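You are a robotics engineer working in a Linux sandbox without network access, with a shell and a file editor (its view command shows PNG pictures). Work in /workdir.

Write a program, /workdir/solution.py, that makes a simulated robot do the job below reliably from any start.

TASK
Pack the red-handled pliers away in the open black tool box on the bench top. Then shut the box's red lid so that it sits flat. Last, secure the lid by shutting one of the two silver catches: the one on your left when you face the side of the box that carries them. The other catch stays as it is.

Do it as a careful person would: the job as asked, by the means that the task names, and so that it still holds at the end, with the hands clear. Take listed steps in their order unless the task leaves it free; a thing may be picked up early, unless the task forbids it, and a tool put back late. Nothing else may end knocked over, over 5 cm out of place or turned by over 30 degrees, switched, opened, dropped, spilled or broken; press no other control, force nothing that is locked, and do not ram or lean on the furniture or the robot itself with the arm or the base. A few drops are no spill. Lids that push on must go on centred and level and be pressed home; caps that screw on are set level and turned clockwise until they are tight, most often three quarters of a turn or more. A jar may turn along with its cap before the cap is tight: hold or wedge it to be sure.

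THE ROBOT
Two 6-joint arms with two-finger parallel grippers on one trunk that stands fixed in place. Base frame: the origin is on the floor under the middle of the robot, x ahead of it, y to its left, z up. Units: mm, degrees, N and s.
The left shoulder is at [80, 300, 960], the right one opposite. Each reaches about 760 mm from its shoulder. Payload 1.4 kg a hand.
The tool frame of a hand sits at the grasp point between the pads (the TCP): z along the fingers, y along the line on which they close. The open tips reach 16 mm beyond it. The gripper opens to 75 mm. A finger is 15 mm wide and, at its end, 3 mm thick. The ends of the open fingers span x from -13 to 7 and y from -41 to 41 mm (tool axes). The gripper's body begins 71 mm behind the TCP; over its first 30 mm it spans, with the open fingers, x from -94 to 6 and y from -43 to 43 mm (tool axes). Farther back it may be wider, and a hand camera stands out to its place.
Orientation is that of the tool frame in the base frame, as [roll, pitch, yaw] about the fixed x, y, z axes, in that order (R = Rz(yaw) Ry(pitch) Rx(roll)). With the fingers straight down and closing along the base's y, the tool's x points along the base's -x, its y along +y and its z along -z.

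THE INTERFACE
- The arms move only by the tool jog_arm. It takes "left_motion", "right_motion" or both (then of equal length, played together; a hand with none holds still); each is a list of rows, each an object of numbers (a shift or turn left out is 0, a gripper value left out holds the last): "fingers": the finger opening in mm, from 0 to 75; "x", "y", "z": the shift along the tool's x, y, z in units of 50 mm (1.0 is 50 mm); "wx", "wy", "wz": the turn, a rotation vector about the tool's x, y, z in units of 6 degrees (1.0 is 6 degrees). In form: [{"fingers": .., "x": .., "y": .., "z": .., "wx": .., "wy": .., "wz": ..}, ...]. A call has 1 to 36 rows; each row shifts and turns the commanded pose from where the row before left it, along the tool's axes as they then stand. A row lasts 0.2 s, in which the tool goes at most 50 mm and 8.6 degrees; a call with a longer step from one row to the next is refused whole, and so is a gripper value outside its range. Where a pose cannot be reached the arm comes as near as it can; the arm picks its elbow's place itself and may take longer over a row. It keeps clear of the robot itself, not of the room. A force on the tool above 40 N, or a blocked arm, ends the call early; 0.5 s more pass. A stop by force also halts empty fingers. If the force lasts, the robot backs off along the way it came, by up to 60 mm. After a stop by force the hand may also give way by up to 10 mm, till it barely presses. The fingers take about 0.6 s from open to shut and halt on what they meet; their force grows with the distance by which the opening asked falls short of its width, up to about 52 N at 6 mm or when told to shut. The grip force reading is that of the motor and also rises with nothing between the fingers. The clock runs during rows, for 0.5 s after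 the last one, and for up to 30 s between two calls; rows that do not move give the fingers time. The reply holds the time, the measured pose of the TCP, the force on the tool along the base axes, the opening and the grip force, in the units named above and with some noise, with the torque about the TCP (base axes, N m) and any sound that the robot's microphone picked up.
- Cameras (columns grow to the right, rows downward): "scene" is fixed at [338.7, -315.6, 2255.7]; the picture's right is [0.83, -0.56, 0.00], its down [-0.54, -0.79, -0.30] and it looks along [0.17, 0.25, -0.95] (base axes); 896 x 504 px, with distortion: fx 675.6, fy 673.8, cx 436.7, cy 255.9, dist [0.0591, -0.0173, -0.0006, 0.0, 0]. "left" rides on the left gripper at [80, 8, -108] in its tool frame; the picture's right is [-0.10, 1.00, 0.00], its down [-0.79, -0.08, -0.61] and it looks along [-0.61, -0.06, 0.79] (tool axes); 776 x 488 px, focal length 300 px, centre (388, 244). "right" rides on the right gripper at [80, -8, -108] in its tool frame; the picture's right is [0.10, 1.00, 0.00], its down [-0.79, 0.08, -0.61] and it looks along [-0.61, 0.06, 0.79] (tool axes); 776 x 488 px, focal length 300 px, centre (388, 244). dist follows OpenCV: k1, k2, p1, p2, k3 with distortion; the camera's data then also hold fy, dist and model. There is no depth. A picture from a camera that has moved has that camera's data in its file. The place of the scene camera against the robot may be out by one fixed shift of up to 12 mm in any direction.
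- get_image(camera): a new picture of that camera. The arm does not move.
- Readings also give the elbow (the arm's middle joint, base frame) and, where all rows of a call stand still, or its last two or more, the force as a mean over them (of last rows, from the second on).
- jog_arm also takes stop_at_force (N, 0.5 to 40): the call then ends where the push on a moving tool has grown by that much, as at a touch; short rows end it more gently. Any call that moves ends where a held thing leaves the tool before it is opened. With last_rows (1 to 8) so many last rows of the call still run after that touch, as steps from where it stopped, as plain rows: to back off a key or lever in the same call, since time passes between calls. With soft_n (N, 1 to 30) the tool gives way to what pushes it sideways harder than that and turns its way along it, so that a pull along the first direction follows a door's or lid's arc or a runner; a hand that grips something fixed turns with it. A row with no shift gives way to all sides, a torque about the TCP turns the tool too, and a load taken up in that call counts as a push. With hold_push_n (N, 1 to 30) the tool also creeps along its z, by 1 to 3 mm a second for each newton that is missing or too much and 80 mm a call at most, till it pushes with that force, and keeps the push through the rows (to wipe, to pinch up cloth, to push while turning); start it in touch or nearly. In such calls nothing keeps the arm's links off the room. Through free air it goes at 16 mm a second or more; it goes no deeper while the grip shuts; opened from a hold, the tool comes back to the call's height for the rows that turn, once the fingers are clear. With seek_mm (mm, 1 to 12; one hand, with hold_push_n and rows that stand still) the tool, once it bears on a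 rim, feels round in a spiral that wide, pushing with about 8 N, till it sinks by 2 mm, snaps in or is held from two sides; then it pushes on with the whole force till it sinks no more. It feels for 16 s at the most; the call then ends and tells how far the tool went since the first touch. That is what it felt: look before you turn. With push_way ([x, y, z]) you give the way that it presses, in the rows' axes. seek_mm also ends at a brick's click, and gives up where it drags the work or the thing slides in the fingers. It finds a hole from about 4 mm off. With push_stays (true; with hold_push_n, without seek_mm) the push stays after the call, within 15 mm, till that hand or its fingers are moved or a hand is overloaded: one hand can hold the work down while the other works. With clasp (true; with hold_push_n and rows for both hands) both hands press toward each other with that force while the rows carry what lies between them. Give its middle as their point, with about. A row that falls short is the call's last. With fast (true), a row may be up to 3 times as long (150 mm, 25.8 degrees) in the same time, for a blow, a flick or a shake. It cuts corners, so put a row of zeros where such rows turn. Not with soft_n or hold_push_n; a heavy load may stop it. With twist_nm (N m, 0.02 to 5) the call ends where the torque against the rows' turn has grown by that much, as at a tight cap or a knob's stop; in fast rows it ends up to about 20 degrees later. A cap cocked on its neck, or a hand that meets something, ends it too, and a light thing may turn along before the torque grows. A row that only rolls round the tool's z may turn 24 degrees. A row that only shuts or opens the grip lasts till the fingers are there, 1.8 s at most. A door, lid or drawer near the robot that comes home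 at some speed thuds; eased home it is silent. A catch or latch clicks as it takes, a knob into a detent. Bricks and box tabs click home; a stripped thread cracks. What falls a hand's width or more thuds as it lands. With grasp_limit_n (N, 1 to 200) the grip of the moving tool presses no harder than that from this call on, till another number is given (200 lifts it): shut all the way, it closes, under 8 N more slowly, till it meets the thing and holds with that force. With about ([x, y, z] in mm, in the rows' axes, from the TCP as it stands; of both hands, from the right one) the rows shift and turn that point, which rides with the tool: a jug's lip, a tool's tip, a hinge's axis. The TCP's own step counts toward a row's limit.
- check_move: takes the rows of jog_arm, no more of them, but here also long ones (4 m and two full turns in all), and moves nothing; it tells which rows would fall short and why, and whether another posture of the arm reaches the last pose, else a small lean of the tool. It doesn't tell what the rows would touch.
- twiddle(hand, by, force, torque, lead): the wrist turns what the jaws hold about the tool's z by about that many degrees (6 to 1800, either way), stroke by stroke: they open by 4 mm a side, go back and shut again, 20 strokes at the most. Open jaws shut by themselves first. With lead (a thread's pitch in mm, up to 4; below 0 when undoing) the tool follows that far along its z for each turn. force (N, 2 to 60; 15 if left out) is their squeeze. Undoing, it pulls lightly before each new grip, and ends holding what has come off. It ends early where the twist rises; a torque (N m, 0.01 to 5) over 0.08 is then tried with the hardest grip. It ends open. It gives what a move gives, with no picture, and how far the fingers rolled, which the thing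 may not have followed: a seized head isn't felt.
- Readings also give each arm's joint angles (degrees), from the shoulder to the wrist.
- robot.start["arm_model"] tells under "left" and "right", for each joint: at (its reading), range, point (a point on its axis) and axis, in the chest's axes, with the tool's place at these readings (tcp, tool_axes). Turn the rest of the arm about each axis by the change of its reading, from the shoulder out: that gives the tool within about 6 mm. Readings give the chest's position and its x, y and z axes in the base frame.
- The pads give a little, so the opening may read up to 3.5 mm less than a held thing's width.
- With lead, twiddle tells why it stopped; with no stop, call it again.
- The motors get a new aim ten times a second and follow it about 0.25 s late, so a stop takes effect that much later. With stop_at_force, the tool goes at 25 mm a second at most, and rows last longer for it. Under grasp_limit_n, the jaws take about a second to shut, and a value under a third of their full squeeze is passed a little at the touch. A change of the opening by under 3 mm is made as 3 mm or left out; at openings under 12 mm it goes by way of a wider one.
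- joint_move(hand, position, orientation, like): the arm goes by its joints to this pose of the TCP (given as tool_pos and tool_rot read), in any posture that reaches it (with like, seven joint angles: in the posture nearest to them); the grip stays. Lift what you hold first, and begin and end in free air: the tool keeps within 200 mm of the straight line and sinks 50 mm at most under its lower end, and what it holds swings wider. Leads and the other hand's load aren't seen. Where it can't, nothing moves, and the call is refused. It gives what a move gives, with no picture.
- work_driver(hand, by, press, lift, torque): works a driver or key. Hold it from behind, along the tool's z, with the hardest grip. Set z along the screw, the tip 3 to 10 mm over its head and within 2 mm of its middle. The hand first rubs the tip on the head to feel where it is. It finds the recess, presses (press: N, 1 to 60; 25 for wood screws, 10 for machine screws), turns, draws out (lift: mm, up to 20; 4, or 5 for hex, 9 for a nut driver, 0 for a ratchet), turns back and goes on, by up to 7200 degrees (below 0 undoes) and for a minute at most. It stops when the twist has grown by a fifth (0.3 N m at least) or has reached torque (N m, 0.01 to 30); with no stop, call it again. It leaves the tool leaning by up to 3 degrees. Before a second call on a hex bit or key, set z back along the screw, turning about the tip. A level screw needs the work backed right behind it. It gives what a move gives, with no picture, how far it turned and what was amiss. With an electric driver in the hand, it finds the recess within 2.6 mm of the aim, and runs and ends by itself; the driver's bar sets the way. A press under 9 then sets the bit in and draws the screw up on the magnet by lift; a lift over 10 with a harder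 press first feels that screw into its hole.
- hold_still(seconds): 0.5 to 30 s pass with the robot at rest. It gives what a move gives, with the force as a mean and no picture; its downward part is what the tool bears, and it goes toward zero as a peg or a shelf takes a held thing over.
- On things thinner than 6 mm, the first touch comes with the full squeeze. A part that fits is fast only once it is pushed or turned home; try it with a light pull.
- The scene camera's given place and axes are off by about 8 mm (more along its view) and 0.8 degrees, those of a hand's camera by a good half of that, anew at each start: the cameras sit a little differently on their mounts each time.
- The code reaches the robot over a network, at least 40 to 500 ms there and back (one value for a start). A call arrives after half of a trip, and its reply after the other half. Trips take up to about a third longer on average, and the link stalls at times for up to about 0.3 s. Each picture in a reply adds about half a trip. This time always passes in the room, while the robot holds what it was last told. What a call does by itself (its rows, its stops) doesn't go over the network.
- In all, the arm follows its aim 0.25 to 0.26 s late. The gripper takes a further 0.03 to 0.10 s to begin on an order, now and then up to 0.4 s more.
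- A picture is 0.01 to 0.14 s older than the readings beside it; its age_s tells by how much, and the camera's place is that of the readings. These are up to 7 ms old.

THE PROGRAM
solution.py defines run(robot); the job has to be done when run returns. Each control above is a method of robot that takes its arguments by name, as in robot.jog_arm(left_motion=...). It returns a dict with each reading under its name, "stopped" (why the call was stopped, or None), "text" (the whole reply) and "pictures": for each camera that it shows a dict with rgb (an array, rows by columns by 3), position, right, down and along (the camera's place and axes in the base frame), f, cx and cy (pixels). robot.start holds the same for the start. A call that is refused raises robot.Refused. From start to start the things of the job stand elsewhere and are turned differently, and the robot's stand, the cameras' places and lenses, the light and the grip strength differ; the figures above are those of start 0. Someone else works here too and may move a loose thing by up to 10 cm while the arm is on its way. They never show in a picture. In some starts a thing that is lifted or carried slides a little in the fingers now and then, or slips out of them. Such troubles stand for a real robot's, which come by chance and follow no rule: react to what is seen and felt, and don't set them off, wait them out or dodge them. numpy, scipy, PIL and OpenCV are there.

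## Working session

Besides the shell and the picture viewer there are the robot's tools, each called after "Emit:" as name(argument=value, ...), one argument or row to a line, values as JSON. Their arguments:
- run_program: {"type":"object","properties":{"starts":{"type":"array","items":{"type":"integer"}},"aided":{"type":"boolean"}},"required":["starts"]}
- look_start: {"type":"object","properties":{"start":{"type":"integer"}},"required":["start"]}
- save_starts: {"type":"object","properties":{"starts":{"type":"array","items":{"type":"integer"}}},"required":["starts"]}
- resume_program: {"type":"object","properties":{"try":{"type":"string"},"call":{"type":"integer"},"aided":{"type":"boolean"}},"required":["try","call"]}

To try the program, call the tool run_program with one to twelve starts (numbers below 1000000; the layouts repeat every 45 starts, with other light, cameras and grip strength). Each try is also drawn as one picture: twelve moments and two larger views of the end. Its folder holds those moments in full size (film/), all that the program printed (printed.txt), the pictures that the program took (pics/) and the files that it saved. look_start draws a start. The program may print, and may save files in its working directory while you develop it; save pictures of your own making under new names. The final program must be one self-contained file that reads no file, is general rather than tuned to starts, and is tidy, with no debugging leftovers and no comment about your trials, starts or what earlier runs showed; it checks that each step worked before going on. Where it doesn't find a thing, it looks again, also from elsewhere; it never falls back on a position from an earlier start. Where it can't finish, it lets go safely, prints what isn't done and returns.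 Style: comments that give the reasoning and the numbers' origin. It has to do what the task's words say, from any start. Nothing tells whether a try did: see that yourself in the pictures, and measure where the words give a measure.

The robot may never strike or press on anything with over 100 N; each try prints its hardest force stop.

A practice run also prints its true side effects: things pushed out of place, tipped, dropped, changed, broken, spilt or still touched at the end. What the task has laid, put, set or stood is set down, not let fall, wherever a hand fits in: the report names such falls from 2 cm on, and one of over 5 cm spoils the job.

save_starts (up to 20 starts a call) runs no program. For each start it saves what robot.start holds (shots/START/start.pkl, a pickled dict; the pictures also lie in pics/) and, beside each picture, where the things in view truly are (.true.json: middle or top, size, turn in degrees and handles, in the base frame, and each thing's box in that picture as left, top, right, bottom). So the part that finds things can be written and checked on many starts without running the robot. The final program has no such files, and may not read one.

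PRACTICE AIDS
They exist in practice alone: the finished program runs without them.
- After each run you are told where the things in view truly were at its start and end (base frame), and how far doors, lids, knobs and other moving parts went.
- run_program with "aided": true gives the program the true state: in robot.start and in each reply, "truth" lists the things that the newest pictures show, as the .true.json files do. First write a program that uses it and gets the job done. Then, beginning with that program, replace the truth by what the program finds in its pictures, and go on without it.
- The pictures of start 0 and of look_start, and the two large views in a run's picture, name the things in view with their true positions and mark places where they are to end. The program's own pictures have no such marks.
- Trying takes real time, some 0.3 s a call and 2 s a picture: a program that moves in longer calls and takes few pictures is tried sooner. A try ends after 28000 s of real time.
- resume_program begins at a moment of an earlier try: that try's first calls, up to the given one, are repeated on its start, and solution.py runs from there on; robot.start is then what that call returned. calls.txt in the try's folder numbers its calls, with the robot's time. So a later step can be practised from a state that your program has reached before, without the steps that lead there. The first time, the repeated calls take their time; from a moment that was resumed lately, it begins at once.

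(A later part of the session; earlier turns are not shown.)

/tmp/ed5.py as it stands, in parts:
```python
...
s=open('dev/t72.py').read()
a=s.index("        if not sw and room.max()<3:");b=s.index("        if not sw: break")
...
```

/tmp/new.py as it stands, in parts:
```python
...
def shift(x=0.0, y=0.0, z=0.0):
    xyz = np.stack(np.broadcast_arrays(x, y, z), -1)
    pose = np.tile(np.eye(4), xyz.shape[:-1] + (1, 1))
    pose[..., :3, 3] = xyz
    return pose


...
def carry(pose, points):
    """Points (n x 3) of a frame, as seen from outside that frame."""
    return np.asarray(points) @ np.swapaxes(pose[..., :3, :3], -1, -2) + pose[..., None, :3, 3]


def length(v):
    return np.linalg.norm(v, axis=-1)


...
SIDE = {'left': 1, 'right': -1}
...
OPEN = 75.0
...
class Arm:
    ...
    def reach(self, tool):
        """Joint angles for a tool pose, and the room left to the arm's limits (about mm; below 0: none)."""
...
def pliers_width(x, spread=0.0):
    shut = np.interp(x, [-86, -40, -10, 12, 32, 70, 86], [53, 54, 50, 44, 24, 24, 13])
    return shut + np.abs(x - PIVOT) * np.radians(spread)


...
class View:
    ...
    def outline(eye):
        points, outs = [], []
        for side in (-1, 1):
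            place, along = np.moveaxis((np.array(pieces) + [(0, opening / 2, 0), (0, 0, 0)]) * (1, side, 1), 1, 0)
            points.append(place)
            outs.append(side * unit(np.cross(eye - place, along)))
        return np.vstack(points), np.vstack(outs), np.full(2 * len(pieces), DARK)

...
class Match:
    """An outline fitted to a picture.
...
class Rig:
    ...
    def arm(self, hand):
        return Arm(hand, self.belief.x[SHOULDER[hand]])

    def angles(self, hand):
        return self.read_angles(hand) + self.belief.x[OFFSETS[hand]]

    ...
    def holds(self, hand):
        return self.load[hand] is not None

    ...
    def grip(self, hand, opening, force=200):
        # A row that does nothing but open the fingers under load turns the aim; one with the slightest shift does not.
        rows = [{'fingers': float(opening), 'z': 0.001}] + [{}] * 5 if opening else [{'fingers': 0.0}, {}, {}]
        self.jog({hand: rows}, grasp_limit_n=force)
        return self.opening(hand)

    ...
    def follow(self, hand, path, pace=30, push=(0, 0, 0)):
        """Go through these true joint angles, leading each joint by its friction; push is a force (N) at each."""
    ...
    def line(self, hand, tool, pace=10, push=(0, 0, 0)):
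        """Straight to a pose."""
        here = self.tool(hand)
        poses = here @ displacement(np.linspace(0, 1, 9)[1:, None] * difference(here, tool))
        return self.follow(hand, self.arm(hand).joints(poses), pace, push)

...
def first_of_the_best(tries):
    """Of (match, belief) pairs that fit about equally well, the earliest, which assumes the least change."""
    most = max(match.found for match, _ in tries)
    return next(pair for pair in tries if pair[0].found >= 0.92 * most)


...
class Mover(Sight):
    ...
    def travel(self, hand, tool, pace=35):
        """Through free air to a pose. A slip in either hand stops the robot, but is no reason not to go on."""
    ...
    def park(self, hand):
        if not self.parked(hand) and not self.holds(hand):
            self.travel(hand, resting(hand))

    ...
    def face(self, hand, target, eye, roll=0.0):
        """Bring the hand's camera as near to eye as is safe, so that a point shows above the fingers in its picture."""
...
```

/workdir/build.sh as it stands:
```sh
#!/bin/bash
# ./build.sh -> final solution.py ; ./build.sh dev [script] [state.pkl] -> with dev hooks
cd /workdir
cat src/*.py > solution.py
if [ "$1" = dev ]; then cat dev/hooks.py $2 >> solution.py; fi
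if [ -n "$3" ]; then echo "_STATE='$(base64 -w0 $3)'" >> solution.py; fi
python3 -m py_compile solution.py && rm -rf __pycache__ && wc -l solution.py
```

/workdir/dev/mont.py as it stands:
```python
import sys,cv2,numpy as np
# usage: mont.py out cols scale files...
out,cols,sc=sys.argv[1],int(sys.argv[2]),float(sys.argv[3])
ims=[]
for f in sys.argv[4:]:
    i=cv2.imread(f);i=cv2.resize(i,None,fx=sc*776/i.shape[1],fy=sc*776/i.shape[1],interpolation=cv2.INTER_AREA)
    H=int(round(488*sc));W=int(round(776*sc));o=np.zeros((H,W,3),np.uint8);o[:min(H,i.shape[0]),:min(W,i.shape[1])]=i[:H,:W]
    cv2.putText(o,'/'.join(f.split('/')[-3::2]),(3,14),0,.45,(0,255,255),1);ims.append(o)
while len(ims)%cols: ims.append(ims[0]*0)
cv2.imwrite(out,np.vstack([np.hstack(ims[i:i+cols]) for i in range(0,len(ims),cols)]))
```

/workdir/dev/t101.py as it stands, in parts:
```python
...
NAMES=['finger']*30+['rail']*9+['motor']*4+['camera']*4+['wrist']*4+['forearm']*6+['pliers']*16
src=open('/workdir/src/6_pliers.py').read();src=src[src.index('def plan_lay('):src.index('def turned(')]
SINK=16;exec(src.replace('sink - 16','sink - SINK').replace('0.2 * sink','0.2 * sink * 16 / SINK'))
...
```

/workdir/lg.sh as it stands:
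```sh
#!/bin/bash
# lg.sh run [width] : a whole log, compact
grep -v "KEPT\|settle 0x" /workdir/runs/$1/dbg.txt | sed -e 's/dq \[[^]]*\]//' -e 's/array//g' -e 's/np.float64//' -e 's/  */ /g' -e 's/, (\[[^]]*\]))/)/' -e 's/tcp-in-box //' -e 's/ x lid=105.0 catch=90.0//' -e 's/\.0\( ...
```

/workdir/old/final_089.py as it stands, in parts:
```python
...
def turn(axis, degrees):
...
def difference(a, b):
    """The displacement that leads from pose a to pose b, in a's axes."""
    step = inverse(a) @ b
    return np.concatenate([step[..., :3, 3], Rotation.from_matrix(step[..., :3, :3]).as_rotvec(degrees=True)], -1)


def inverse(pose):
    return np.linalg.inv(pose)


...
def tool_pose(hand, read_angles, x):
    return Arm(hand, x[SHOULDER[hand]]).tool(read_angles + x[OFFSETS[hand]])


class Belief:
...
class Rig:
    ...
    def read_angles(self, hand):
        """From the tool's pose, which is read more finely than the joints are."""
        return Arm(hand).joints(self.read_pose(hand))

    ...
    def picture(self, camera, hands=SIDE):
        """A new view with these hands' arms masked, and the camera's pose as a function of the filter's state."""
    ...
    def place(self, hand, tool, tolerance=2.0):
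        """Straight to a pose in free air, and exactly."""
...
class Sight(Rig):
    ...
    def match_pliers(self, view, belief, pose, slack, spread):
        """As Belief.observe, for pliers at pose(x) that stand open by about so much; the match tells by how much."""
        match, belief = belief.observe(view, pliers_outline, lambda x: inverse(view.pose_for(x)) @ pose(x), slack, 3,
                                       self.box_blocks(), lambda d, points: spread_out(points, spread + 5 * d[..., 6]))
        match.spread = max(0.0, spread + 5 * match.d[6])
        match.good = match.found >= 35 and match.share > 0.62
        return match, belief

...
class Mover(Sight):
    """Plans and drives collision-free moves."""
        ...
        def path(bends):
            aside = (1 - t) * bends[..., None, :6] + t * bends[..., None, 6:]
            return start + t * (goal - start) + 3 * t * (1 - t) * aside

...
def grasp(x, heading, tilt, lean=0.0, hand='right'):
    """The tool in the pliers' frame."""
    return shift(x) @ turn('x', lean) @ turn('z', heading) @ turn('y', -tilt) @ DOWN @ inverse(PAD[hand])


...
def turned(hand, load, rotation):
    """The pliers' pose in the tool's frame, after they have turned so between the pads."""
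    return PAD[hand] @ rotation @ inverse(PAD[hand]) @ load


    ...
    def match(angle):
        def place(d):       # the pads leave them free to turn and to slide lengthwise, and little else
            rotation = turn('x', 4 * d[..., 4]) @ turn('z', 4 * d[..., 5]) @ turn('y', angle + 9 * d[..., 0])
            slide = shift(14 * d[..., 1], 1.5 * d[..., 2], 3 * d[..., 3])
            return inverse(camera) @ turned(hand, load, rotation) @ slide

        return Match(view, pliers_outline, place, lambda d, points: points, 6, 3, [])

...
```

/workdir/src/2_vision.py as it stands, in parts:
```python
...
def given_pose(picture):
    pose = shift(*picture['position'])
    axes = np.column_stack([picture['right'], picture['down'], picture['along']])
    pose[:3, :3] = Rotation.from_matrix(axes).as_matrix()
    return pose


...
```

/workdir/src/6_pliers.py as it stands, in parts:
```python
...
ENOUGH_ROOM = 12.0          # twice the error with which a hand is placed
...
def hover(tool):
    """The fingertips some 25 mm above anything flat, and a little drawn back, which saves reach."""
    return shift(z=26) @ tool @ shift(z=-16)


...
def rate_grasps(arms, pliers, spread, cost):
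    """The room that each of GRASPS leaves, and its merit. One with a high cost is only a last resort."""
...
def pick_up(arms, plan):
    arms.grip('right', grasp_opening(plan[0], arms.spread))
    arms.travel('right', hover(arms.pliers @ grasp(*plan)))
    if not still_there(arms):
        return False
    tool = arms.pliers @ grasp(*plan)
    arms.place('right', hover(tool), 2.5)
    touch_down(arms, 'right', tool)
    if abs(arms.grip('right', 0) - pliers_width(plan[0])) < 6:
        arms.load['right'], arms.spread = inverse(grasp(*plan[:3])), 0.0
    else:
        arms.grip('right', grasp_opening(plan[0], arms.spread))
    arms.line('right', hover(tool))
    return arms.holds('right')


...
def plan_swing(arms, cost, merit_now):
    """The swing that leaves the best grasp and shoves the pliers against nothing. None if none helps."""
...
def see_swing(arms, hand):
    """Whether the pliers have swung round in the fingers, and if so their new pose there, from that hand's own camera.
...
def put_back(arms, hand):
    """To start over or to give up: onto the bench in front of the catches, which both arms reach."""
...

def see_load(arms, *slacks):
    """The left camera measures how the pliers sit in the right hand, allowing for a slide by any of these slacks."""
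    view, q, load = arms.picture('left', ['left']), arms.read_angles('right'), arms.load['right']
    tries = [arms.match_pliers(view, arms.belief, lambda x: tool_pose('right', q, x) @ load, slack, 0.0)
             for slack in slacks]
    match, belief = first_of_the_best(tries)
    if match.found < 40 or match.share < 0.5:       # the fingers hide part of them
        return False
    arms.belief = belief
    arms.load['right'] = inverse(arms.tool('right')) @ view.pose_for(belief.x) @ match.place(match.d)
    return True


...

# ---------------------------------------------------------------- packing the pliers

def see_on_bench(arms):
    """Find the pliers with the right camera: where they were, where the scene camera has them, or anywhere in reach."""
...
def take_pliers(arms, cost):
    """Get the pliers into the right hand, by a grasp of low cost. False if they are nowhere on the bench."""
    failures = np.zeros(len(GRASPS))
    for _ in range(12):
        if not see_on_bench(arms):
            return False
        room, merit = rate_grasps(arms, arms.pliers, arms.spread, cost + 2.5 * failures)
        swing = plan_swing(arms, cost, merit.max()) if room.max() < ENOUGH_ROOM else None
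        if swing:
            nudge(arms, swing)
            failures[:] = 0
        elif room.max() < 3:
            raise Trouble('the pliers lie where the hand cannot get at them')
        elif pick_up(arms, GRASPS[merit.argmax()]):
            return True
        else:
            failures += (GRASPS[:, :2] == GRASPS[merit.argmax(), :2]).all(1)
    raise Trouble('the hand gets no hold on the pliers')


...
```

```bash
cd /workdir; sed -n 175,259p src/2_vision.py; cat > dev/h1.py <<'E'
import pickle,numpy as np,sys,json,glob,re,os,cv2,importlib.util
from PIL import Image
from multiprocessing import Pool
sp=importlib.util.spec_from_file_location('s',os.environ.get('SOL','/workdir/old/final_089.py'));s=importlib.util.module_from_spec(sp);sp.loader.exec_module(s)
np.set_printoptions(precision=0,suppress=True,linewidth=200)
def pic(p):
    d=json.load(open(p[:-4]+'.json'));d['rgb']=np.array(Image.open(p).convert('RGB'));return d
def pics_of(run):
    calls=[int(l.split()[0]) for l in open(run+'/calls.txt') if 'get_image' in l]
    ps=[p for p in sorted(glob.glob(run+'/pics/*.png')) if not os.path.basename(p).startswith('000')]
    return dict(zip(calls,ps))
class R:
    def get_image(s,camera): return {'pictures':{camera:s.p[camera]}}
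def make(state,rp,lp,load=None):
    d,x,c,e=pickle.load(open(state,'rb'));a=s.Mover.__new__(s.Mover);a.__dict__.update(d);a.belief=s.Belief(x,c);a.robot=R()
    a.robot.p={'right':pic(rp),'left':pic(lp)}
    poses={h:s.given_pose(a.robot.p[h])@s.inverse(a.mount[h]) for h in s.SIDE}
    a.read_pose=lambda h:poses[h];a.reading=dict(a.reading,left_width=75.0)
    if load is not None: a.load={'left':None,'right':load}
    return a
def cases():
    out=[]
    for f in sorted(glob.glob('/workdir/runs/0[5-9]*/dbg.txt')):
        run=os.path.dirname(f);L=open(f).read().split('\n')
        if not os.path.exists(run+'/calls.txt'): continue
        P=pics_of(run);st=None
        for i,l in enumerate(L):
            m=re.match(r'== hand_over #(\d+)',l)
            if m: st=f'{run}/state_{m[1]}.pkl';n=None
            m=re.match(r' #(\d+) see_swing right False',l)
            if m and st: n=int(m[1])
            m=re.match(r' #(\d+) see_load',l)
            if m and st and n and int(m[1])==n+1 and os.path.exists(st) and n in P and n+1 in P and P[n].endswith('right.png') and P[n+1].endswith('left.png'):
                out.append((st,P[n],P[n+1],None));st=None
    st='/workdir/runs/094_start3022/state_78.pkl';p='/workdir/runs/089_start3022/pics/'
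    for r,l in (('072','073'),('075','076'),('079','080'),('102','103'),('120','121'),('137','138')): out.append((st,p+r+'_right.png',p+l+'_left.png',s.inverse(s.grasp(49,180,43))))
    return out
def one(c):
    try: a=make(*c)
    except Exception as e: return str(c[2])+' ERR '+str(e)
    view,q,load=a.picture('left',['left']),a.read_angles('right'),a.load['right']
    o=[]
    for ang,sl in [(0,(3,4)),(0,(14,6))]+[(g,(10,8)) for g in (-75,-50,-25,25,50,75)]:
        l2=s.turned('right',load,s.turn('y',ang))
        m,b=a.match_pliers(view,a.belief,lambda x:s.tool_pose('right',q,x)@l2,sl,0.0)
        new=s.inverse(s.tool_pose('right',q,b.x))@view.pose_for(b.x)@m.place(m.d)
        d=s.difference(load,new);o.append(f'{ang}:{int(m.found)}/{m.seen}({d[4]:.0f})')
    return c[2][14:-9]+' x=%.0f '%s.inverse(load)[0,3]+' '.join(o)
if __name__=='__main__':
    C=cases();print(len(C))
    with Pool(os.cpu_count()) as p:
        for r in p.imap(one,C[-46:]): print(r,flush=True)
E
nproc; time OMP_NUM_THREADS=1 python3 dev/h1.py
```

```text
    place(d) gives the thing's pose in the camera's frame for so many parameters d, each
    expected to be 0 give or take 1; bend(d, points) gives its shape. The result is d, what the edges
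    alone tell about it (information), and how many of the outline's visible points found an edge."""

    def __init__(self, view, outline, place, bend, count, width, screens):
        self.view, self.outline, self.place, self.bend, self.screens = view, outline, place, bend, screens
        self.d = np.zeros(count)
        self.information, self.found, self.share, self.seen = np.zeros((count, count)), 0, 0.0, 0
        if self.search(width):
            self.refine()

    @property
    def quality(self):
        return self.found * self.share

    def visible(self):
        pose = self.place(self.d)
        points, out, kind = self.outline(inverse(pose)[:3, 3])
        local = carry(pose, self.bend(self.d, points))
        keep = (local[:, 2] > 30) & self.view.shows(self.view.pixels(local))
        for block in self.screens:
            keep &= ~behind(self.view.pose[:3, 3], carry(self.view.pose, local), *block)
        return points[keep], out[keep], kind[keep]

    def search(self, width):
        """Coarse: the most contrast between so many mm inside the outline and as far outside."""
        points, out, kind = self.visible()
        if len(points) < 12:
            return False
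        scale = self.view.focal[0] / np.median(carry(self.place(self.d), points)[:, 2])

        def best(width, centre, extent):
            maps = np.stack([cv2.GaussianBlur(m, (0, 0), np.clip(0.6 * width * scale, 1, 9)) for m in self.view.maps])

            def contrast(d):
                poses, bent = self.place(d), self.bend(d, points)
                inner, outer = (self.view.pixels(carry(poses, bent + s * width * out)) for s in (-1, 1))
                step = np.clip(sample(maps, kind, inner) - sample(maps, kind, outer), -0.3, 0.6)
                return (step * np.where(kind == RED, 1.5, 1)).sum(-1) - 0.3 * (d * d).sum(-1)

            return maximise(contrast, centre - extent, centre + extent, 200, 8)

        # A wide band finds the outline from farther off, but other things can mislead it.
        tries = best(width, self.d, 2.5), best(width, best(2.5 * width, self.d, 3)[0], 0.8)
        self.d = max(tries, key=lambda found: found[1])[0]
        return True

    def refine(self):
        """Fine: robust least squares on the strongest edge across each point of the outline."""
        for span in (9, 6, 4, 3, 3, 2):
            points, out, kind = self.visible()
            if len(points) < 12:
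                return

            def at(d, aside=0):
                return self.view.pixels(carry(self.place(d), self.bend(d, points) + aside))

            pixels = at(self.d)
            normal = unit(at(self.d, out) - pixels)
            offset, strength = self.edges(pixels, normal, kind, span)
            slope = slopes(lambda d: (at(d) * normal).sum(-1), self.d, 0.01)
            step = 0 * self.d
            for _ in range(6):      # neighbouring points err alike, so each counts as 2 pixels uncertain
                weight = (strength > 0.15) / (1 + ((offset - slope @ step) * 3 / span) ** 2) ** 2 / 4
                self.information = slope.T @ (slope * weight[:, None])
                step = np.linalg.solve(self.information + np.eye(len(step)), slope.T @ (weight * offset) - self.d)
            self.d = self.d + step
        hits = (strength > 0.15) & (np.abs(offset) < 1.6)
        self.found, self.seen, self.share = hits.sum(), len(hits), hits.mean()

    def edges(self, pixels, normal, kind, span):
        offsets = np.arange(-span - 1, span + 1.1, 0.5)
        values = sample(self.view.maps, kind[:, None], pixels[:, None] + offsets[:, None] * normal[:, None])
        drop, offsets = values[:, :-4] - values[:, 4:], offsets[2:-2]
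        i = np.clip((drop * (1 - 0.4 * (offsets / span) ** 2)).argmax(1), 1, len(offsets) - 2)
        a, b, c = (drop[np.arange(len(i)), i + k] for k in (-1, 0, 1))
        return offsets[i] + 0.5 * np.clip((c - a) / (2 * np.maximum(2 * b - a - c, 1e-6)), -1, 1), b


def red_patches(view):
    """The pixels of each visible red patch, the largest first."""
    red = (view.maps[RED] > 0.5) & (view.hidden == 0)
    _, labels, stats, _ = cv2.connectedComponentsWithStats(red.astype(np.uint8))
    order = 1 + np.argsort(-stats[1:, cv2.CC_STAT_AREA])
    return [np.argwhere(labels == k)[:, ::-1] for k in order[:12] if stats[k, cv2.CC_STAT_AREA] >= 25]
2
90
066_start127/pics/071 x=-19 0:64/89(-0) 0:66/86(1) -75:47/92(77) -50:35/92(61) -25:65/92(19) 25:56/84(-23) 50:46/89(-51) 75:51/92(-75)
066_start127/pics/150 x=54 0:73/92(0) 0:73/92(-0) -75:0/92(75) -50:39/92(57) -25:73/92(12) 25:57/92(-21) 50:18/92(-49) 75:10/92(-75)
066_start37/pics/055 x=-39 0:78/92(-1) 0:79/92(-1) -75:49/92(74) -50:50/92(40) -25:63/92(18) 25:55/92(-23) 50:47/92(-48) 75:53/92(-71)
066_start66/pics/055 x=56 0:67/84(-2) 0:67/84(-3) -75:41/92(93) -50:34/92(46) -25:47/87(19) 25:56/85(-24) 50:36/85(-51) 75:17/84(-78)
066_start67/pics/060 x=65 0:52/92(5) 0:61/92(7) -75:47/92(74) -50:50/92(42) -25:71/92(27) 25:45/92(-17) 50:36/92(-47) 75:29/92(-71)
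066_start67/pics/109 x=56 0:79/92(0) 0:78/92(-1) -75:28/92(67) -50:25/92(49) -25:52/92(21) 25:72/92(-17) 50:44/92(-47) 75:44/92(-71)
066_start70/pics/105 x=55 0:60/91(0) 0:64/92(-1) -75:27/92(67) -50:43/92(47) -25:66/92(16) 25:66/92(-21) 50:42/91(-51) 75:1/87(-72)
066_start82/pics/135 x=46 0:67/92(-4) 0:72/92(-1) -75:15/92(72) -50:40/92(48) -25:59/92(20) 25:53/92(-25) 50:37/92(-53) 75:19/92(-76)
069_start121/pics/084 x=56 0:64/91(-2) 0:65/91(-2) -75:36/92(68) -50:40/92(46) -25:61/92(18) 25:48/91(-19) 50:29/89(-53) 75:27/90(-73)
069_start127/pics/052 x=-39 0:75/92(-0) 0:76/92(-0) -75:41/92(78) -50:46/92(36) -25:59/92(17) 25:43/92(-24) 50:48/92(-48) 75:45/92(-74)
069_start172/pics/051 x=-39 0:65/92(-1) 0:73/92(-0) -75:51/92(76) -50:53/92(37) -25:68/92(16) 25:53/92(-24) 50:47/92(-49) 75:48/92(-71)
069_start37/pics/050 x=-39 0:70/92(-1) 0:72/92(-1) -75:37/92(64) -50:48/92(41) -25:60/92(18) 25:60/92(-23) 50:57/92(-48) 75:50/92(-73)
069_start82/pics/056 x=-39 0:71/92(-0) 0:73/92(-1) -75:48/92(77) -50:46/92(40) -25:58/92(17) 25:52/92(-25) 50:52/92(-52) 75:52/92(-73)
070_start37/pics/051 x=-39 0:74/92(1) 0:75/92(-0) -75:44/92(76) -50:50/92(41) -25:60/92(18) 25:49/92(-22) 50:45/92(-49) 75:47/92(-79)
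070_start64/pics/087 x=56 0:68/89(-1) 0:70/88(-1) -75:39/92(83) -50:29/92(49) -25:44/89(22) 25:64/89(-20) 50:18/86(-51) 75:44/92(-92)
070_start66/pics/062 x=59 0:65/91(0) 0:65/89(-0) -75:46/92(94) -50:30/91(49) -25:63/90(22) 25:55/92(-24) 50:42/92(-49) 75:15/92(-73)
070_start67/pics/074 x=56 0:77/92(-0) 0:78/92(-1) -75:32/92(59) -50:45/92(45) -25:55/92(24) 25:75/92(-18) 50:47/92(-49) 75:31/92(-75)
070_start70/pics/073 x=56 0:62/89(-1) 0:69/88(-2) -75:23/92(72) -50:37/92(47) -25:49/90(22) 25:62/89(-24) 50:39/87(-50) 75:37/92(-70)
071_start217/pics/054 x=-39 0:69/92(-0) 0:72/92(-2) -75:43/92(76) -50:46/92(35) -25:59/92(18) 25:61/92(-22) 50:50/92(-49) 75:51/92(-69)
071_start346/pics/074 x=56 0:66/90(-1) 0:72/87(-2) -75:44/92(69) -50:41/92(41) -25:43/90(19) 25:59/88(-19) 50:37/88(-44) 75:25/92(-70)
071_start37/pics/053 x=-39 0:70/92(-0) 0:71/92(-0) -75:52/92(74) -50:50/92(37) -25:62/92(17) 25:56/92(-24) 50:57/92(-52) 75:51/92(-75)
071_start37/pics/114 x=-39 0:70/92(-0) 0:73/92(-0) -75:52/92(75) -50:54/92(39) -25:61/92(20) 25:58/92(-23) 50:54/92(-53) 75:54/92(-75)
071_start391/pics/073 x=56 0:67/92(0) 0:68/92(-1) -75:39/92(69) -50:32/92(49) -25:66/92(10) 25:41/92(-22) 50:35/92(-55) 75:15/78(-73)
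071_start391/pics/147 x=56 0:70/92(-1) 0:71/92(-1) -75:38/92(70) -50:50/92(46) -25:64/92(19) 25:70/92(-13) 50:26/92(-49) 75:29/89(-74)
071_start66/pics/053 x=56 0:64/92(-1) 0:69/91(-2) -75:33/92(74) -50:46/92(48) -25:50/92(19) 25:66/92(-24) 50:40/92(-51) 75:15/92(-78)
071_start70/pics/054 x=56 0:70/89(-2) 0:71/87(-2) -75:32/92(73) -50:29/92(47) -25:54/91(18) 25:69/87(-19) 50:37/85(-44) 75:30/90(-67)
074_start1007/pics/071 x=-53 0:72/90(-1) 0:75/91(0) -75:39/92(-70) -50:41/92(-45) -25:54/92(-22) 25:67/90(23) 50:51/92(47) 75:52/92(76)
074_start1009/pics/065 x=56 0:64/92(-1) 0:65/92(0) -75:30/92(75) -50:39/92(44) -25:45/92(20) 25:56/91(-25) 50:43/88(-53) 75:9/88(-74)
081_start1007/pics/133 x=-53 0:72/92(-2) 0:78/92(-1) -75:47/92(-80) -50:20/92(-50) -25:56/92(-23) 25:70/92(23) 50:45/92(50) 75:53/92(72)
081_start1009/pics/066 x=56 0:61/89(-1) 0:64/86(-3) -75:43/92(78) -50:30/92(51) -25:41/91(21) 25:60/87(-23) 50:34/85(-49) 75:16/76(-75)
081_start1052/pics/072 x=-53 0:76/90(-3) 0:77/91(-1) -75:43/92(-77) -50:49/92(-49) -25:49/92(-26) 25:62/92(23) 50:56/92(50) 75:56/92(76)
081_start1054/pics/069 x=57 0:65/88(-1) 0:63/86(-0) -75:28/92(78) -50:33/92(48) -25:43/91(21) 25:57/87(-21) 50:36/87(-47) 75:5/92(-77)
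081_start37/pics/090 x=56 0:76/92(-2) 0:76/92(-2) -75:37/92(74) -50:34/92(48) -25:53/92(22) 25:75/92(-14) 50:33/92(-51) 75:35/92(-72)
081_start64/pics/066 x=56 0:56/85(-1) 0:56/83(-3) -75:39/92(93) -50:27/92(47) -25:34/91(22) 25:33/83(-26) 50:35/87(-49) 75:43/92(-80)
081_start66/pics/053 x=56 0:63/87(-1) 0:64/87(-1) -75:37/92(80) -50:24/92(47) -25:37/90(22) 25:56/87(-24) 50:38/87(-53) 75:13/85(-75)
084_start2052/pics/080 x=-53 0:57/92(-0) 0:78/92(-7) -75:40/92(-72) -50:40/92(-48) -25:54/92(-25) 25:49/92(24) 50:56/92(50) 75:55/92(71)
093_start3022/pics/112 x=57 0:62/84(-0) 0:62/84(-1) -75:21/92(77) -50:34/92(47) -25:47/92(23) 25:55/84(-23) 50:43/92(-46) 75:16/92(-78)
093_start3067/pics/183 x=57 0:65/92(-1) 0:67/92(-2) -75:31/92(75) -50:40/92(50) -25:37/92(24) 25:62/92(-24) 50:47/92(-49) 75:48/92(-84)
093_start3112/pics/104 x=57 0:78/92(-1) 0:78/92(-1) -75:55/92(77) -50:36/92(47) -25:52/92(25) 25:71/92(-18) 50:50/92(-48) 75:38/92(-74)
094_start3022/pics/108 x=56 0:28/85(-1) 0:50/90(-1) -75:37/92(100) -50:33/92(48) -25:33/92(24) 25:56/86(-29) 50:45/89(-49) 75:34/92(-68)
089_start3022/pics/073 x=57 0:69/92(1) 0:70/92(-1) -75:7/85(75) -50:43/92(35) -25:15/92(26) 25:64/92(-16) 50:52/92(-50) 75:42/92(-67)
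089_start3022/pics/076 x=57 0:69/92(-0) 0:69/92(-2) -75:4/92(75) -50:58/92(30) -25:45/92(25) 25:69/92(-12) 50:31/92(-48) 75:48/92(-70)
089_start3022/pics/080 x=57 0:70/92(-0) 0:70/92(-2) -75:10/92(74) -50:40/92(33) -25:11/92(25) 25:67/92(-15) 50:57/92(-49) 75:42/92(-73)
089_start3022/pics/103 x=57 0:53/92(-0) 0:70/92(-4) -75:5/92(74) -50:37/92(39) -25:39/92(18) 25:76/92(-16) 50:48/92(-50) 75:48/92(-71)
089_start3022/pics/121 x=57 0:50/92(-0) 0:70/92(-4) -75:3/92(74) -50:23/92(47) -25:11/92(25) 25:67/92(-12) 50:48/92(-50) 75:35/92(-73)
089_start3022/pics/138 x=57 0:45/92(-0) 0:61/92(-1) -75:9/69(75) -50:24/83(46) -25:54/92(32) 25:71/92(-21) 50:53/92(-47) 75:42/92(-68)
real	0m31.789s
user	1m0.849s
sys	0m0.215s
```

```bash
cd /workdir; cat > dev/h2.py <<'E'
from h1 import *
def swing(a,hand):
    view, load = a.picture(hand, [hand]), a.load[hand]
    camera = a.camera(hand, a.belief.x)
    def match(angle):
        def place(d):
            rotation = s.turn('x', 4 * d[..., 4]) @ s.turn('z', 4 * d[..., 5]) @ s.turn('y', angle + 9 * d[..., 0])
            slide = s.shift(14 * d[..., 1], 1.5 * d[..., 2], 3 * d[..., 3])
            return s.inverse(camera) @ s.turned(hand, load, rotation) @ slide
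        return s.Match(view, s.pliers_outline, place, lambda d, points: points, 6, 3, [])
    ms=[(g,match(g)) for g in range(-120,121,20)]
    return ' '.join(f'{g}:{int(m.found)}/{m.seen}({s.difference(load,camera@m.place(m.d))[4]:.0f})' for g,m in ms if m.found>8 or g==0),ms
if __name__=='__main__':
  st='/workdir/runs/094_start3022/state_78.pkl';p='/workdir/runs/089_start3022/pics/'
  for tilt in (43,38):
    for r,l in (('065','073'),('072','073'),('102','103')):
        a=make(st,p+r+'_right.png',p+l+'_left.png',s.inverse(s.grasp(49,180,tilt)));a.reading['right_width']=24
        print(tilt,r,swing(a,'right')[0]);L=a.load['right'];print(s.see_swing(a,'right'),s.difference(L,a.load['right']))
E
cd dev; python3 h2.py; cd ..; grep -h "see_swing .* True" runs/0[4-9]*/dbg.txt | cut -c1-150; python3 dev/mont.py pics/q1.png 3 0.7 runs/089_start3022/pics/048_right.png runs/089_start3022/pics/065_right.png runs/089_start3022/pics/102_right.png
```

```text
43 065 -20:17/22(-1) 0:6/20(-5) 40:19/78(-41) 60:13/77(-42)
False [ 0.  0. -0.  0.  0. -0.]
43 072 -20:14/41(13) 0:12/34(5)
False [ 0.  0. -0.  0.  0. -0.]
43 102 0:2/14(-1)
False [ 0.  0. -0.  0.  0. -0.]
38 065 0:9/22(-7) 40:18/77(-45) 60:14/76(-46)
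False [ 0. -0.  0. -0. -0.  0.]
38 072 0:14/41(-3)
False [ 0. -0.  0. -0. -0.  0.]
38 102 0:6/22(-9) 60:14/76(-39)
False [ 0. -0.  0. -0. -0.  0.]
 #24 see_swing right True best 16 39 as is 0 23 moved [  -2.8    0.5    2.3   -3.7 -100.5    0.1]
 #90 see_swing left True best 34 66 as is 18 75 moved [   6.6   -1.    -5.9   -0.8 -102.3    0.2]
 #156 see_swing left True best 40 73 as is 18 61 moved [-13.8   0.7  -7.8  -0.5  44.7  -0.1]
 #3 see_swing left True best 35 66 as is 20 72 moved [   4.3   -0.9   -4.7   -0.9 -101.3   -0.2]
 #45 see_swing right True best 29 71 as is 2 36 moved [ -3.6  -0.1   1.5   1.7 -36.    1.8]
 #48 see_swing right True best 11 24 as is 0 0 moved [-4.5  0.   1.8 -2.3  0.4 -1.6]
 #75 see_swing right True best 44 78 as is 0 0 moved [  2.2  -0.3  -2.8  -0.5 -48.1   0.2]
 #37 see_swing right True best 27 71 as is 0 23 moved [  0.5  -0.   -0.4  -0.8 -36.5  -1. ]
 #142 see_swing right True best 17 36 as is 5 25 moved [-3.9  0.4  0.9 -1.3 -8.3 -1.7]
 #98 see_swing right True best 25 69 as is 0 22 moved [ -0.5  -0.1   0.5  -0.1 -33.8  -0.2]
 #54 see_swing right True best 24 74 as is 2 31 moved [  1.    0.1  -2.   -0.6 -35.2   0.3]
 #49 see_swing right True best 38 78 as is 23 77 moved [-10.8   0.9   4.9  -3.3   0.9  -1.5]
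 #52 see_swing right True best 12 22 as is 0 0 moved [-2.7 -0.1  0.1 -0.6 -4.8  1.1]
 #54 see_swing left True best 16 24 as is 9 27 moved [  1.1   0.5   0.1  -3.3 -21.9  -3.4]
 #42 see_swing right True best 46 79 as is 15 42 moved [  3.8  -0.3  -4.   -0.3 -53.4   0.3]
 #70 see_swing left True best 14 25 as is 5 21 moved [ 0.3  0.9 -0.8 -4.6 22.3 -7.7]
 #37 see_swing right True best 26 47 as is 0 29 moved [  7.3  -0.9  -2.6   7.6 -24.4   8.1]
 #103 see_swing right True best 17 21 as is 6 23 moved [-8.9 -0.5  4.7 -0.4 -0.4  1.1]
 #54 see_swing left True best 15 20 as is 6 25 moved [ -0.4   0.4   3.7  -3.9 -21.8  -5. ]
 #38 see_swing right True best 37 49 as is 7 23 moved [ 0.6  1.  -3.  -3.8 -2.1 -4.7]
 #55 see_swing left True best 13 20 as is 7 24 moved [ 2.2  0.5 -1.9 -3.5 20.9 -6.3]
```

```bash
cd /workdir; for f in $(grep -l "see_swing right True best 2[4579] \(69\|7[14]\)" runs/0[4-9]*/dbg.txt); do echo "== $f"; grep -A14 "see_swing right True best 2[4579] \(69\|7[14]\)" $f | grep "see_\|truth\|==" | sed 's/  */ /g' | cut -c1-130 | head -7; done; echo second looks; grep -h "see_load .* \[[0-9]*\] moved" runs/0[6-9]*/dbg.txt | awk '{printf "%.2f(%d) ", $4/($5+0.001),$4}' | tr ' ' '\n' | sort | tr '\n' ' '; echo; echo first looks;  grep -h "see_load .* \[[0-9]*, " runs/0[6-9]*/dbg.txt | awk '{printf "%.2f(%d) ", $4/($5+0.001),$4}' | tr ' ' '\n' | sort | head -30| tr '\n' ' '; echo; ./lg.sh 093_start3067 130 | grep "== nudge\|pliers True\|== pick" | cut -c1-110
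```

```text
== runs/049_start0/dbg.txt
 #45 see_swing right True best 29 71 as is 2 36 moved [ -3.6 -0.1 1.5 1.7 -36. 1.8]
 #46 truth pliers@[693, -10, 1114]/-159.0/11 x lid=105.0 catch=90.0 ol box@[677, -31, 921]/4.0/0
== lay_down #46 right 
 #48 see_swing right False best 26 72 as is 24 72 moved [ 0. -0. 0. -0. 0. -0.]
== runs/050_start58/dbg.txt
 #37 see_swing right True best 27 71 as is 0 23 moved [ 0.5 -0. -0.4 -0.8 -36.5 -1. ]
 #39 truth pliers@[641, -177, 934]/-121.0/61 x lid=105.0 catch=90.0 ol box@[652, 187, 921]/-2.0/0
== hand_over #39 0 
 #43 see_swing right False best 13 29 as is 8 27 moved [0. 0. 0. 0. 0. 0.]
 #44 see_load True 70 92 [70, 70, 71] moved [-0.8 -0.7 -0.2 -0.2 -0.2 1.3] pliers at [ 660.3 -108.6 1000.8]
 #45 truth pliers@[658, -97, 991]/-99.0/73 x lid=105.0 catch=90.0 ol box@[652, 187, 921]/-2.0/0
== runs/055_start113/dbg.txt
 #98 see_swing right True best 25 69 as is 0 22 moved [ -0.5 -0.1 0.5 -0.1 -33.8 -0.2]
 #99 truth pliers@[711, -27, 1121]/-176.0/38 x lid=105.0 catch=90.0 ol box@[679, -35, 921]/-4.0/0
== lay_down #99 right 
 #101 see_swing right False best 10 65 as is 19 69 moved [-0. 0. 0. 0. 0. 0.]
== runs/055_start96/dbg.txt
 #54 see_swing right True best 24 74 as is 2 31 moved [ 1. 0.1 -2. -0.6 -35.2 0.3]
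 #56 truth pliers@[643, -207, 958]/-112.0/70 x lid=105.0 catch=90.0 ol box@[720, 82, 921]/-6.0/0
== hand_over #56 0 
 #60 see_swing right False best 16 53 as is 15 59 moved [ 0. -0. 0. 0. -0. -0.]
 #61 see_load True 74 92 [74, 75, 75] moved [ 1.1 1.3 -0.2 -0. -0.3 -0.9] pliers at [ 615.4 -149.4 1029.2]
 #62 truth pliers@[604, -149, 1018]/-117.0/60 x lid=105.0 catch=90.0 ol box@[720, 82, 921]/-6.0/0
second looks
0.14(13) 0.42(39) 0.48(44) 0.49(45) 0.50(46) 0.51(47) 0.52(47) 0.53(48) 0.54(50) 0.57(36) 0.57(52) 0.60(55) 0.60(55) 0.60(55) 0.61(56) 0.61(56) 0.62(57) 0.63(58) 0.63(58) 0.64(59) 0.64(59) 0.66(61) 0.66(61) 0.66(61) 0.66(61) 0.67(62) 0.67(62) 0.67(62) 0.67(62) 0.68(63) 0.68(63) 0.68(63) 0.69(62) 0.70(64) 0.70(64) 0.70(64) 0.70(64) 0.71(65) 0.71(65) 0.71(65) 0.73(67) 0.75(69) 0.75(69) 0.75(69) 0.76(70) 0.76(70) 0.77(71) 
first looks
0.50(46) 0.56(50) 0.63(53) 0.65(60) 0.65(60) 0.66(56) 0.68(62) 0.69(61) 0.70(64) 0.71(60) 0.72(62) 0.72(64) 0.73(67) 0.73(67) 0.74(67) 0.74(68) 0.75(62) 0.75(63) 0.75(65) 0.75(65) 0.75(68) 0.75(69) 0.75(69) 0.77(69) 0.77(71) 0.77(71) 0.77(71) 0.77(71) 0.78(69) 0.78(72) 
 #22 pliers True (89, 92) tries 8 [ 744.8 -319.9 149.8] 1 [([759, -294, 868], 150)]
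 #24 pliers True (80, 92) tries 1 [ 747.3 -312.2 149.9] 0 [([759, -294, 868], 150)]
== nudge #24 [-1 36 1 0 40] [ 0. 48. -65.]
 #38 pliers True (79, 92) tries 1 [ 745. -319.4 176.6] 0 [([754, -299, 868], 177)]
== nudge #38 [ -1 8 1 -25 20] [ 0. 48. -90.]
 #50 pliers True (80, 92) tries 1 [ 743.9 -321.4 177.6] 0 [([754, -301, 868], 178)]
== nudge #50 [ -1 8 1 -25 20] [ 0. 48. -90.]
 #61 pliers True (80, 92) tries 1 [ 742.1 -322.8 -181.9] 0 [([754, -301, 868], 179)]
== nudge #61 [-1 60 1 0 20] [ 0. 40. -45.]
 #71 pliers True (80, 92) tries 1 [ 743.1 -323.6 -177.5] 0 [([753, -302, 868], -177)]
== nudge #71 [ 1 8 1 0 95] [ 0. 48. -90.]
 #82 pliers True (79, 92) tries 1 [ 748.3 -234.7 -217.4] 0 [([766, -215, 868], 143)]
== nudge #82 [-1 36 1 0 65] [ 18. 48. -90.]
 #92 pliers True (81, 92) tries 1 [ 740.4 -238.8 203.6] 0 [([751, -217, 868], -156)]
== nudge #92 [ 1 8 1 0 95] [ 18. 48. -90.]
 #102 pliers True (79, 92) tries 9 [ 739.2 -190.9 157. ] 3 [([753, -166, 868], 159)]
== nudge #102 [-1 36 1 0 65] [ 35. 53. -65.]
 #114 pliers True (70, 78) tries 1 [ 735.4 -202.8 -145.7] 0 [([741, -175, 868], -145)]
== nudge #114 [ 1 36 1 0 40] [ 0. 48. -65.]
 #127 pliers True (82, 92) tries 1 [ 732.9 -195.5 -187.5] 1 [([747, -171, 868], 173)]
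== nudge #127 [-1 8 1 0 65] [ 18. 48. -90.]
 #138 pliers True (80, 92) tries 1 [ 733.3 -232. 195. ] 0 [([752, -202, 868], -164)]
== pick_up #138 [ 49. 180. 43. 10.]
 #141 pliers True (72, 92) tries 17 [ 735.9 -231. 194.9] 0 [([752, -202, 868], -164)]
```

```bash
cd /workdir; python3 - <<'E'
p='src/6_pliers.py';t=open(p).read()
a=t.index('def see_load(arms, *slacks):');b=t.index('# ---------------------------------------------------------------- packing the pliers')
new='''def see_load(arms, share, slacks, swings=()):
    """The left camera measures how the pliers sit in the right hand, if it finds this share of their outline.

    It allows for a slide by any of these slacks, and for a turn between the pads by about any of these swings."""
    view, q, load = arms.picture('left', ['left']), arms.read_angles('right'), arms.load['right']

    def attempt(load, slack):
        return arms.match_pliers(view, arms.belief, lambda x: tool_pose('right', q, x) @ load, slack, 0.0)

    match, belief = first_of_the_best([attempt(load, slack) for slack in slacks] +
                                      [attempt(turned('right', load, turn('y', swing)), (10, 8)) for swing in swings])
    if match.found < 35 or match.share < share:
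        return False
    arms.belief = belief
    arms.load['right'] = inverse(arms.tool('right')) @ view.pose_for(belief.x) @ match.place(match.d)
    return True


def close_in(arms, grip):
    """Shut the left hand on the pliers in the right one; grip is its pose in their frame. False if it has not got them."""
    def aim():
        return arms.tool('right') @ arms.load['right'] @ grip

    with contextlib.suppress(Trouble):      # a hand that is held up draws back for another look
        arms.travel('left', aim() @ shift(z=-70))
        # Seen from the posture of the grasp, the left arm's own error drops out. The view is a slanting one.
        if not arms.holds('right') or not see_load(arms, 0.4, [(3, 4)]):
            return False
        tool = aim()
        arms.place('left', tool @ shift(z=-35), 3)
        arms.line('left', tool, 8)
        if abs(arms.grip('left', 0) - pliers_width(grip[0, 3])) < 6:
            return True
        arms.grip('left', OPEN)
    arms.line('left', arms.tool('left') @ shift(z=-65))
    return False


def hand_over(arms, giver, face, taking):
    """Pass the pliers to the left hand, which first has a look square at that face of them.

    If they have slipped out, or turned between the pads, it returns for a new plan."""
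    def pliers():
        return arms.tool('right') @ arms.load['right'] @ turn('x', face)

    planned = arms.load['right']
    arms.grip('left', OPEN)
    arms.travel('right', giver, 25)
    for eye in ((taking[0, 3], 0, 220), (1.6 * taking[0, 3], 0, 240), (taking[0, 3], 0, 200)):
        if arms.holds('right'):
            arms.face('left', *carry(pliers(), [(0, 0, 0), eye]))
        # An outline that is turned wrongly by 50 degrees still finds edges at nearly 0.6 of its points.
        seen = arms.holds('right') and see_load(arms, 0.6, [(3, 4), (8, 6), (14, 6)], (-25, 25, -50, 50))
        if (not arms.holds('right') or (not seen and see_swing(arms, 'right'))
                or length(difference(planned, arms.load['right'])[3:]) > 15):
            arms.park('left')
            return
        if seen and arms.arm('left').reach(pliers() @ taking)[1] < -5:
            break
        if seen and close_in(arms, turn('x', face) @ taking):
            arms.load = {'left': inverse(taking), 'right': None}
            for hand in SIDE:       # the weight passes from one soft arm to the other
                arms.follow(hand, [arms.angles(hand)], 8)
            arms.grip('right', OPEN)
            arms.line('right', arms.tool('right') @ shift(z=-60))
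            arms.park('right')
            return
    arms.park('left')
    if arms.holds('right'):
        put_back(arms, 'right')     # they sit badly in that hand, so it takes them afresh


'''
t=t[:a]+new+t[b:]
old='''    tool = arms.pliers @ grasp(*plan)
    arms.place('right', hover(tool), 2.5)
'''
assert old in t
t=t.replace(old,'''    tool = arms.pliers @ grasp(*plan)
    if arms.arm('right').reach(np.stack([tool, hover(tool)]))[1].min() < 0:     # farther off than they seemed
        return False
    arms.place('right', hover(tool), 2.5)
''')
old='''    for _ in range(12):
        if not see_on_bench(arms):
            return False
        room, merit = rate_grasps(arms, arms.pliers, arms.spread, cost + 2.5 * failures)
        swing = plan_swing(arms, cost, merit.max()) if room.max() < ENOUGH_ROOM else None
'''
assert old in t
t=t.replace(old,'''    for round_ in range(12):
        if not see_on_bench(arms):
            return False
        room, merit = rate_grasps(arms, arms.pliers, arms.spread, cost + 2.5 * failures)
        # A swing never ends quite as planned. The more rounds have gone by, the less room will do, down to half.
        wanted = ENOUGH_ROOM * np.interp(round_, (1, 5), (1, 0.5))
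        swing = plan_swing(arms, cost, merit.max()) if room.max() < wanted else None
''')
open(p,'w').write(t)
E
awk 'length>120{print FILENAME": "FNR}' src/*.py; sed -i 's/Shut the left hand on the pliers in the right one; grip is its pose in their frame. False if it has not got them./Shut the left hand on the pliers in the right one, at the pose grip in their frame. False if it misses them./' src/6_pliers.py; awk 'length>120{print FILENAME": "FNR}' src/*.py; ./build.sh; cp solution.py /tmp/new.py; cat > dev/h3.py <<'E'
from h1 import *
def one(c):
    a=make(*c[:4]);L=a.load['right']
    if len(c)>4: a.load['right']=s.turned('right',L,s.turn('y',c[4]))
    ok=s.see_load(a,0.6,[(3,4),(8,6),(14,6)],(-25,25,-50,50));d=s.difference(L,a.load['right'])
    return f'{c[2][14:-9]} {c[4:]} {ok} {d} turn {s.length(d[3:]):.0f}'
if __name__=='__main__':
    C=cases();C=C[-30:]+[c+(g,) for c in C[-10:] for g in (42,-42)]
    with Pool(2) as p:
        for r in p.imap(one,C): print(r,flush=True)
E
cd dev; SOL=/tmp/new.py OMP_NUM_THREADS=1 python3 h3.py
```

```text
src/6_pliers.py: 380
1930 solution.py
070_start67/pics/074 () True [ 0.  1.  0. -0. -0.  0.] turn 1
070_start70/pics/073 () True [-1. -2. -1.  0. -1. -3.] turn 3
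071_start217/pics/054 () True [-1. -2.  0.  0. -0.  0.] turn 1
071_start346/pics/074 () True [-2. -5. -4. -0. -2.  1.] turn 2
071_start37/pics/053 () True [-1. -4.  0.  0. -0. -2.] turn 2
071_start37/pics/114 () True [-0. -1. -0.  0. -0.  0.] turn 1
071_start391/pics/073 () True [-2. -1.  1.  1.  0. -2.] turn 2
071_start391/pics/147 () True [-1. -0. -0.  1. -1. -3.] turn 3
071_start66/pics/053 () True [-1. -5.  0.  0. -1. -0.] turn 1
071_start70/pics/054 () True [-1. -1.  0.  0. -2. -1.] turn 2
074_start1007/pics/071 () True [ 2. -2. -1.  0. -1.  2.] turn 2
074_start1009/pics/065 () True [-2.  0. -0. -0. -1. -3.] turn 3
081_start1007/pics/133 () True [-0. -1. -0.  0. -2.  2.] turn 3
081_start1009/pics/066 () True [-2.  1. -1. -1. -1. -5.] turn 5
081_start1052/pics/072 () True [ 2. -0. -2.  0. -3.  2.] turn 4
081_start1054/pics/069 () True [ 1. -2. -0. -0. -1.  1.] turn 1
081_start37/pics/090 () True [-1. -2. -1.  0. -2. -1.] turn 3
081_start64/pics/066 () True [ 0.  3. -1. -1. -1. -6.] turn 7
081_start66/pics/053 () True [-1. -5. -1.  1. -1. -2.] turn 3
084_start2052/pics/080 () True [ 1. -7. -4.  2. -4.  1.] turn 4
093_start3022/pics/112 () True [ 1. -1. -0.  0. -0. -2.] turn 2
093_start3067/pics/183 () True [ 0. -2. -1. -0. -1. -1.] turn 1
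093_start3112/pics/104 () True [ 0.  2. -1. -0. -1.  1.] turn 2
094_start3022/pics/108 () True [ 12.  -5. -28.   0. -29.  -1.] turn 29
089_start3022/pics/073 () True [ 0.  4. -1.  1.  1.  2.] turn 2
089_start3022/pics/076 () True [ 1.  3. -2.  1. -0.  2.] turn 2
089_start3022/pics/080 () True [-1.  4. -1.  1. -0.  2.] turn 3
089_start3022/pics/103 () True [ 6.  4. -6.  2. -4.  3.] turn 5
089_start3022/pics/121 () True [ 2.  3. -3.  2. -1.  3.] turn 4
089_start3022/pics/138 () True [ 11.   2. -18.   2. -21.   5.] turn 21
093_start3022/pics/112 (42,) True [  5.  -2. -11.   2. -16.  -1.] turn 16
093_start3022/pics/112 (-42,) True [ 5. -2. -4.  3. -7. -1.] turn 8
093_start3067/pics/183 (42,) True [  3.  -3.  -9.  -1. -15.  -3.] turn 16
093_start3067/pics/183 (-42,) True [-6. -3.  1.  2.  8. -0.] turn 8
093_start3112/pics/104 (42,) True [ 1.  5. -2. -0.  6.  2.] turn 7
093_start3112/pics/104 (-42,) True [ -3.   5. -10.   0.  -9.   1.] turn 9
094_start3022/pics/108 (42,) False [ 13.  -0. -33.  -0. -42.  -0.] turn 42
094_start3022/pics/108 (-42,) False [13. -0. 33.  0. 42. -0.] turn 42
089_start3022/pics/073 (42,) True [  9.   6. -10.   3.  -9.   3.] turn 10
089_start3022/pics/073 (-42,) True [ 6.  6. -8.  3. -4.  3.] turn 6
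089_start3022/pics/076 (42,) True [  7.   6. -10.   3.  -5.   3.] turn 6
089_start3022/pics/076 (-42,) True [ 5.  6. -7.  2. -3.  3.] turn 5
089_start3022/pics/080 (42,) True [  7.   8. -12.   2. -10.   2.] turn 10
089_start3022/pics/080 (-42,) True [ 4.  8. -7.  2. -6.  2.] turn 7
089_start3022/pics/103 (42,) True [  9.   5.  -9.   1. -12.   2.] turn 12
089_start3022/pics/103 (-42,) True [ 7.  5. -8.  1. -7.  3.] turn 8
089_start3022/pics/121 (42,) True [ 11.   4.  -9.   3. -10.   3.] turn 11
089_start3022/pics/121 (-42,) True [ 9.  4. -7.  3. -8.  3.] turn 9
089_start3022/pics/138 (42,) True [  8.   3. -15.   3. -17.   4.] turn 17
089_start3022/pics/138 (-42,) True [  5.   3. -14.   0.  -9.   2.] turn 9
```

```bash
cd /workdir; ./build.sh; cp solution.py old/final_095.py; rm -rf old/src_095; cp -r src old/src_095; grep -c "DEV ONLY" solution.py; md5sum solution.py
```

```text
1930 solution.py
0
e1ca2520436b58c4c671dfb245ca2f26  solution.py
```

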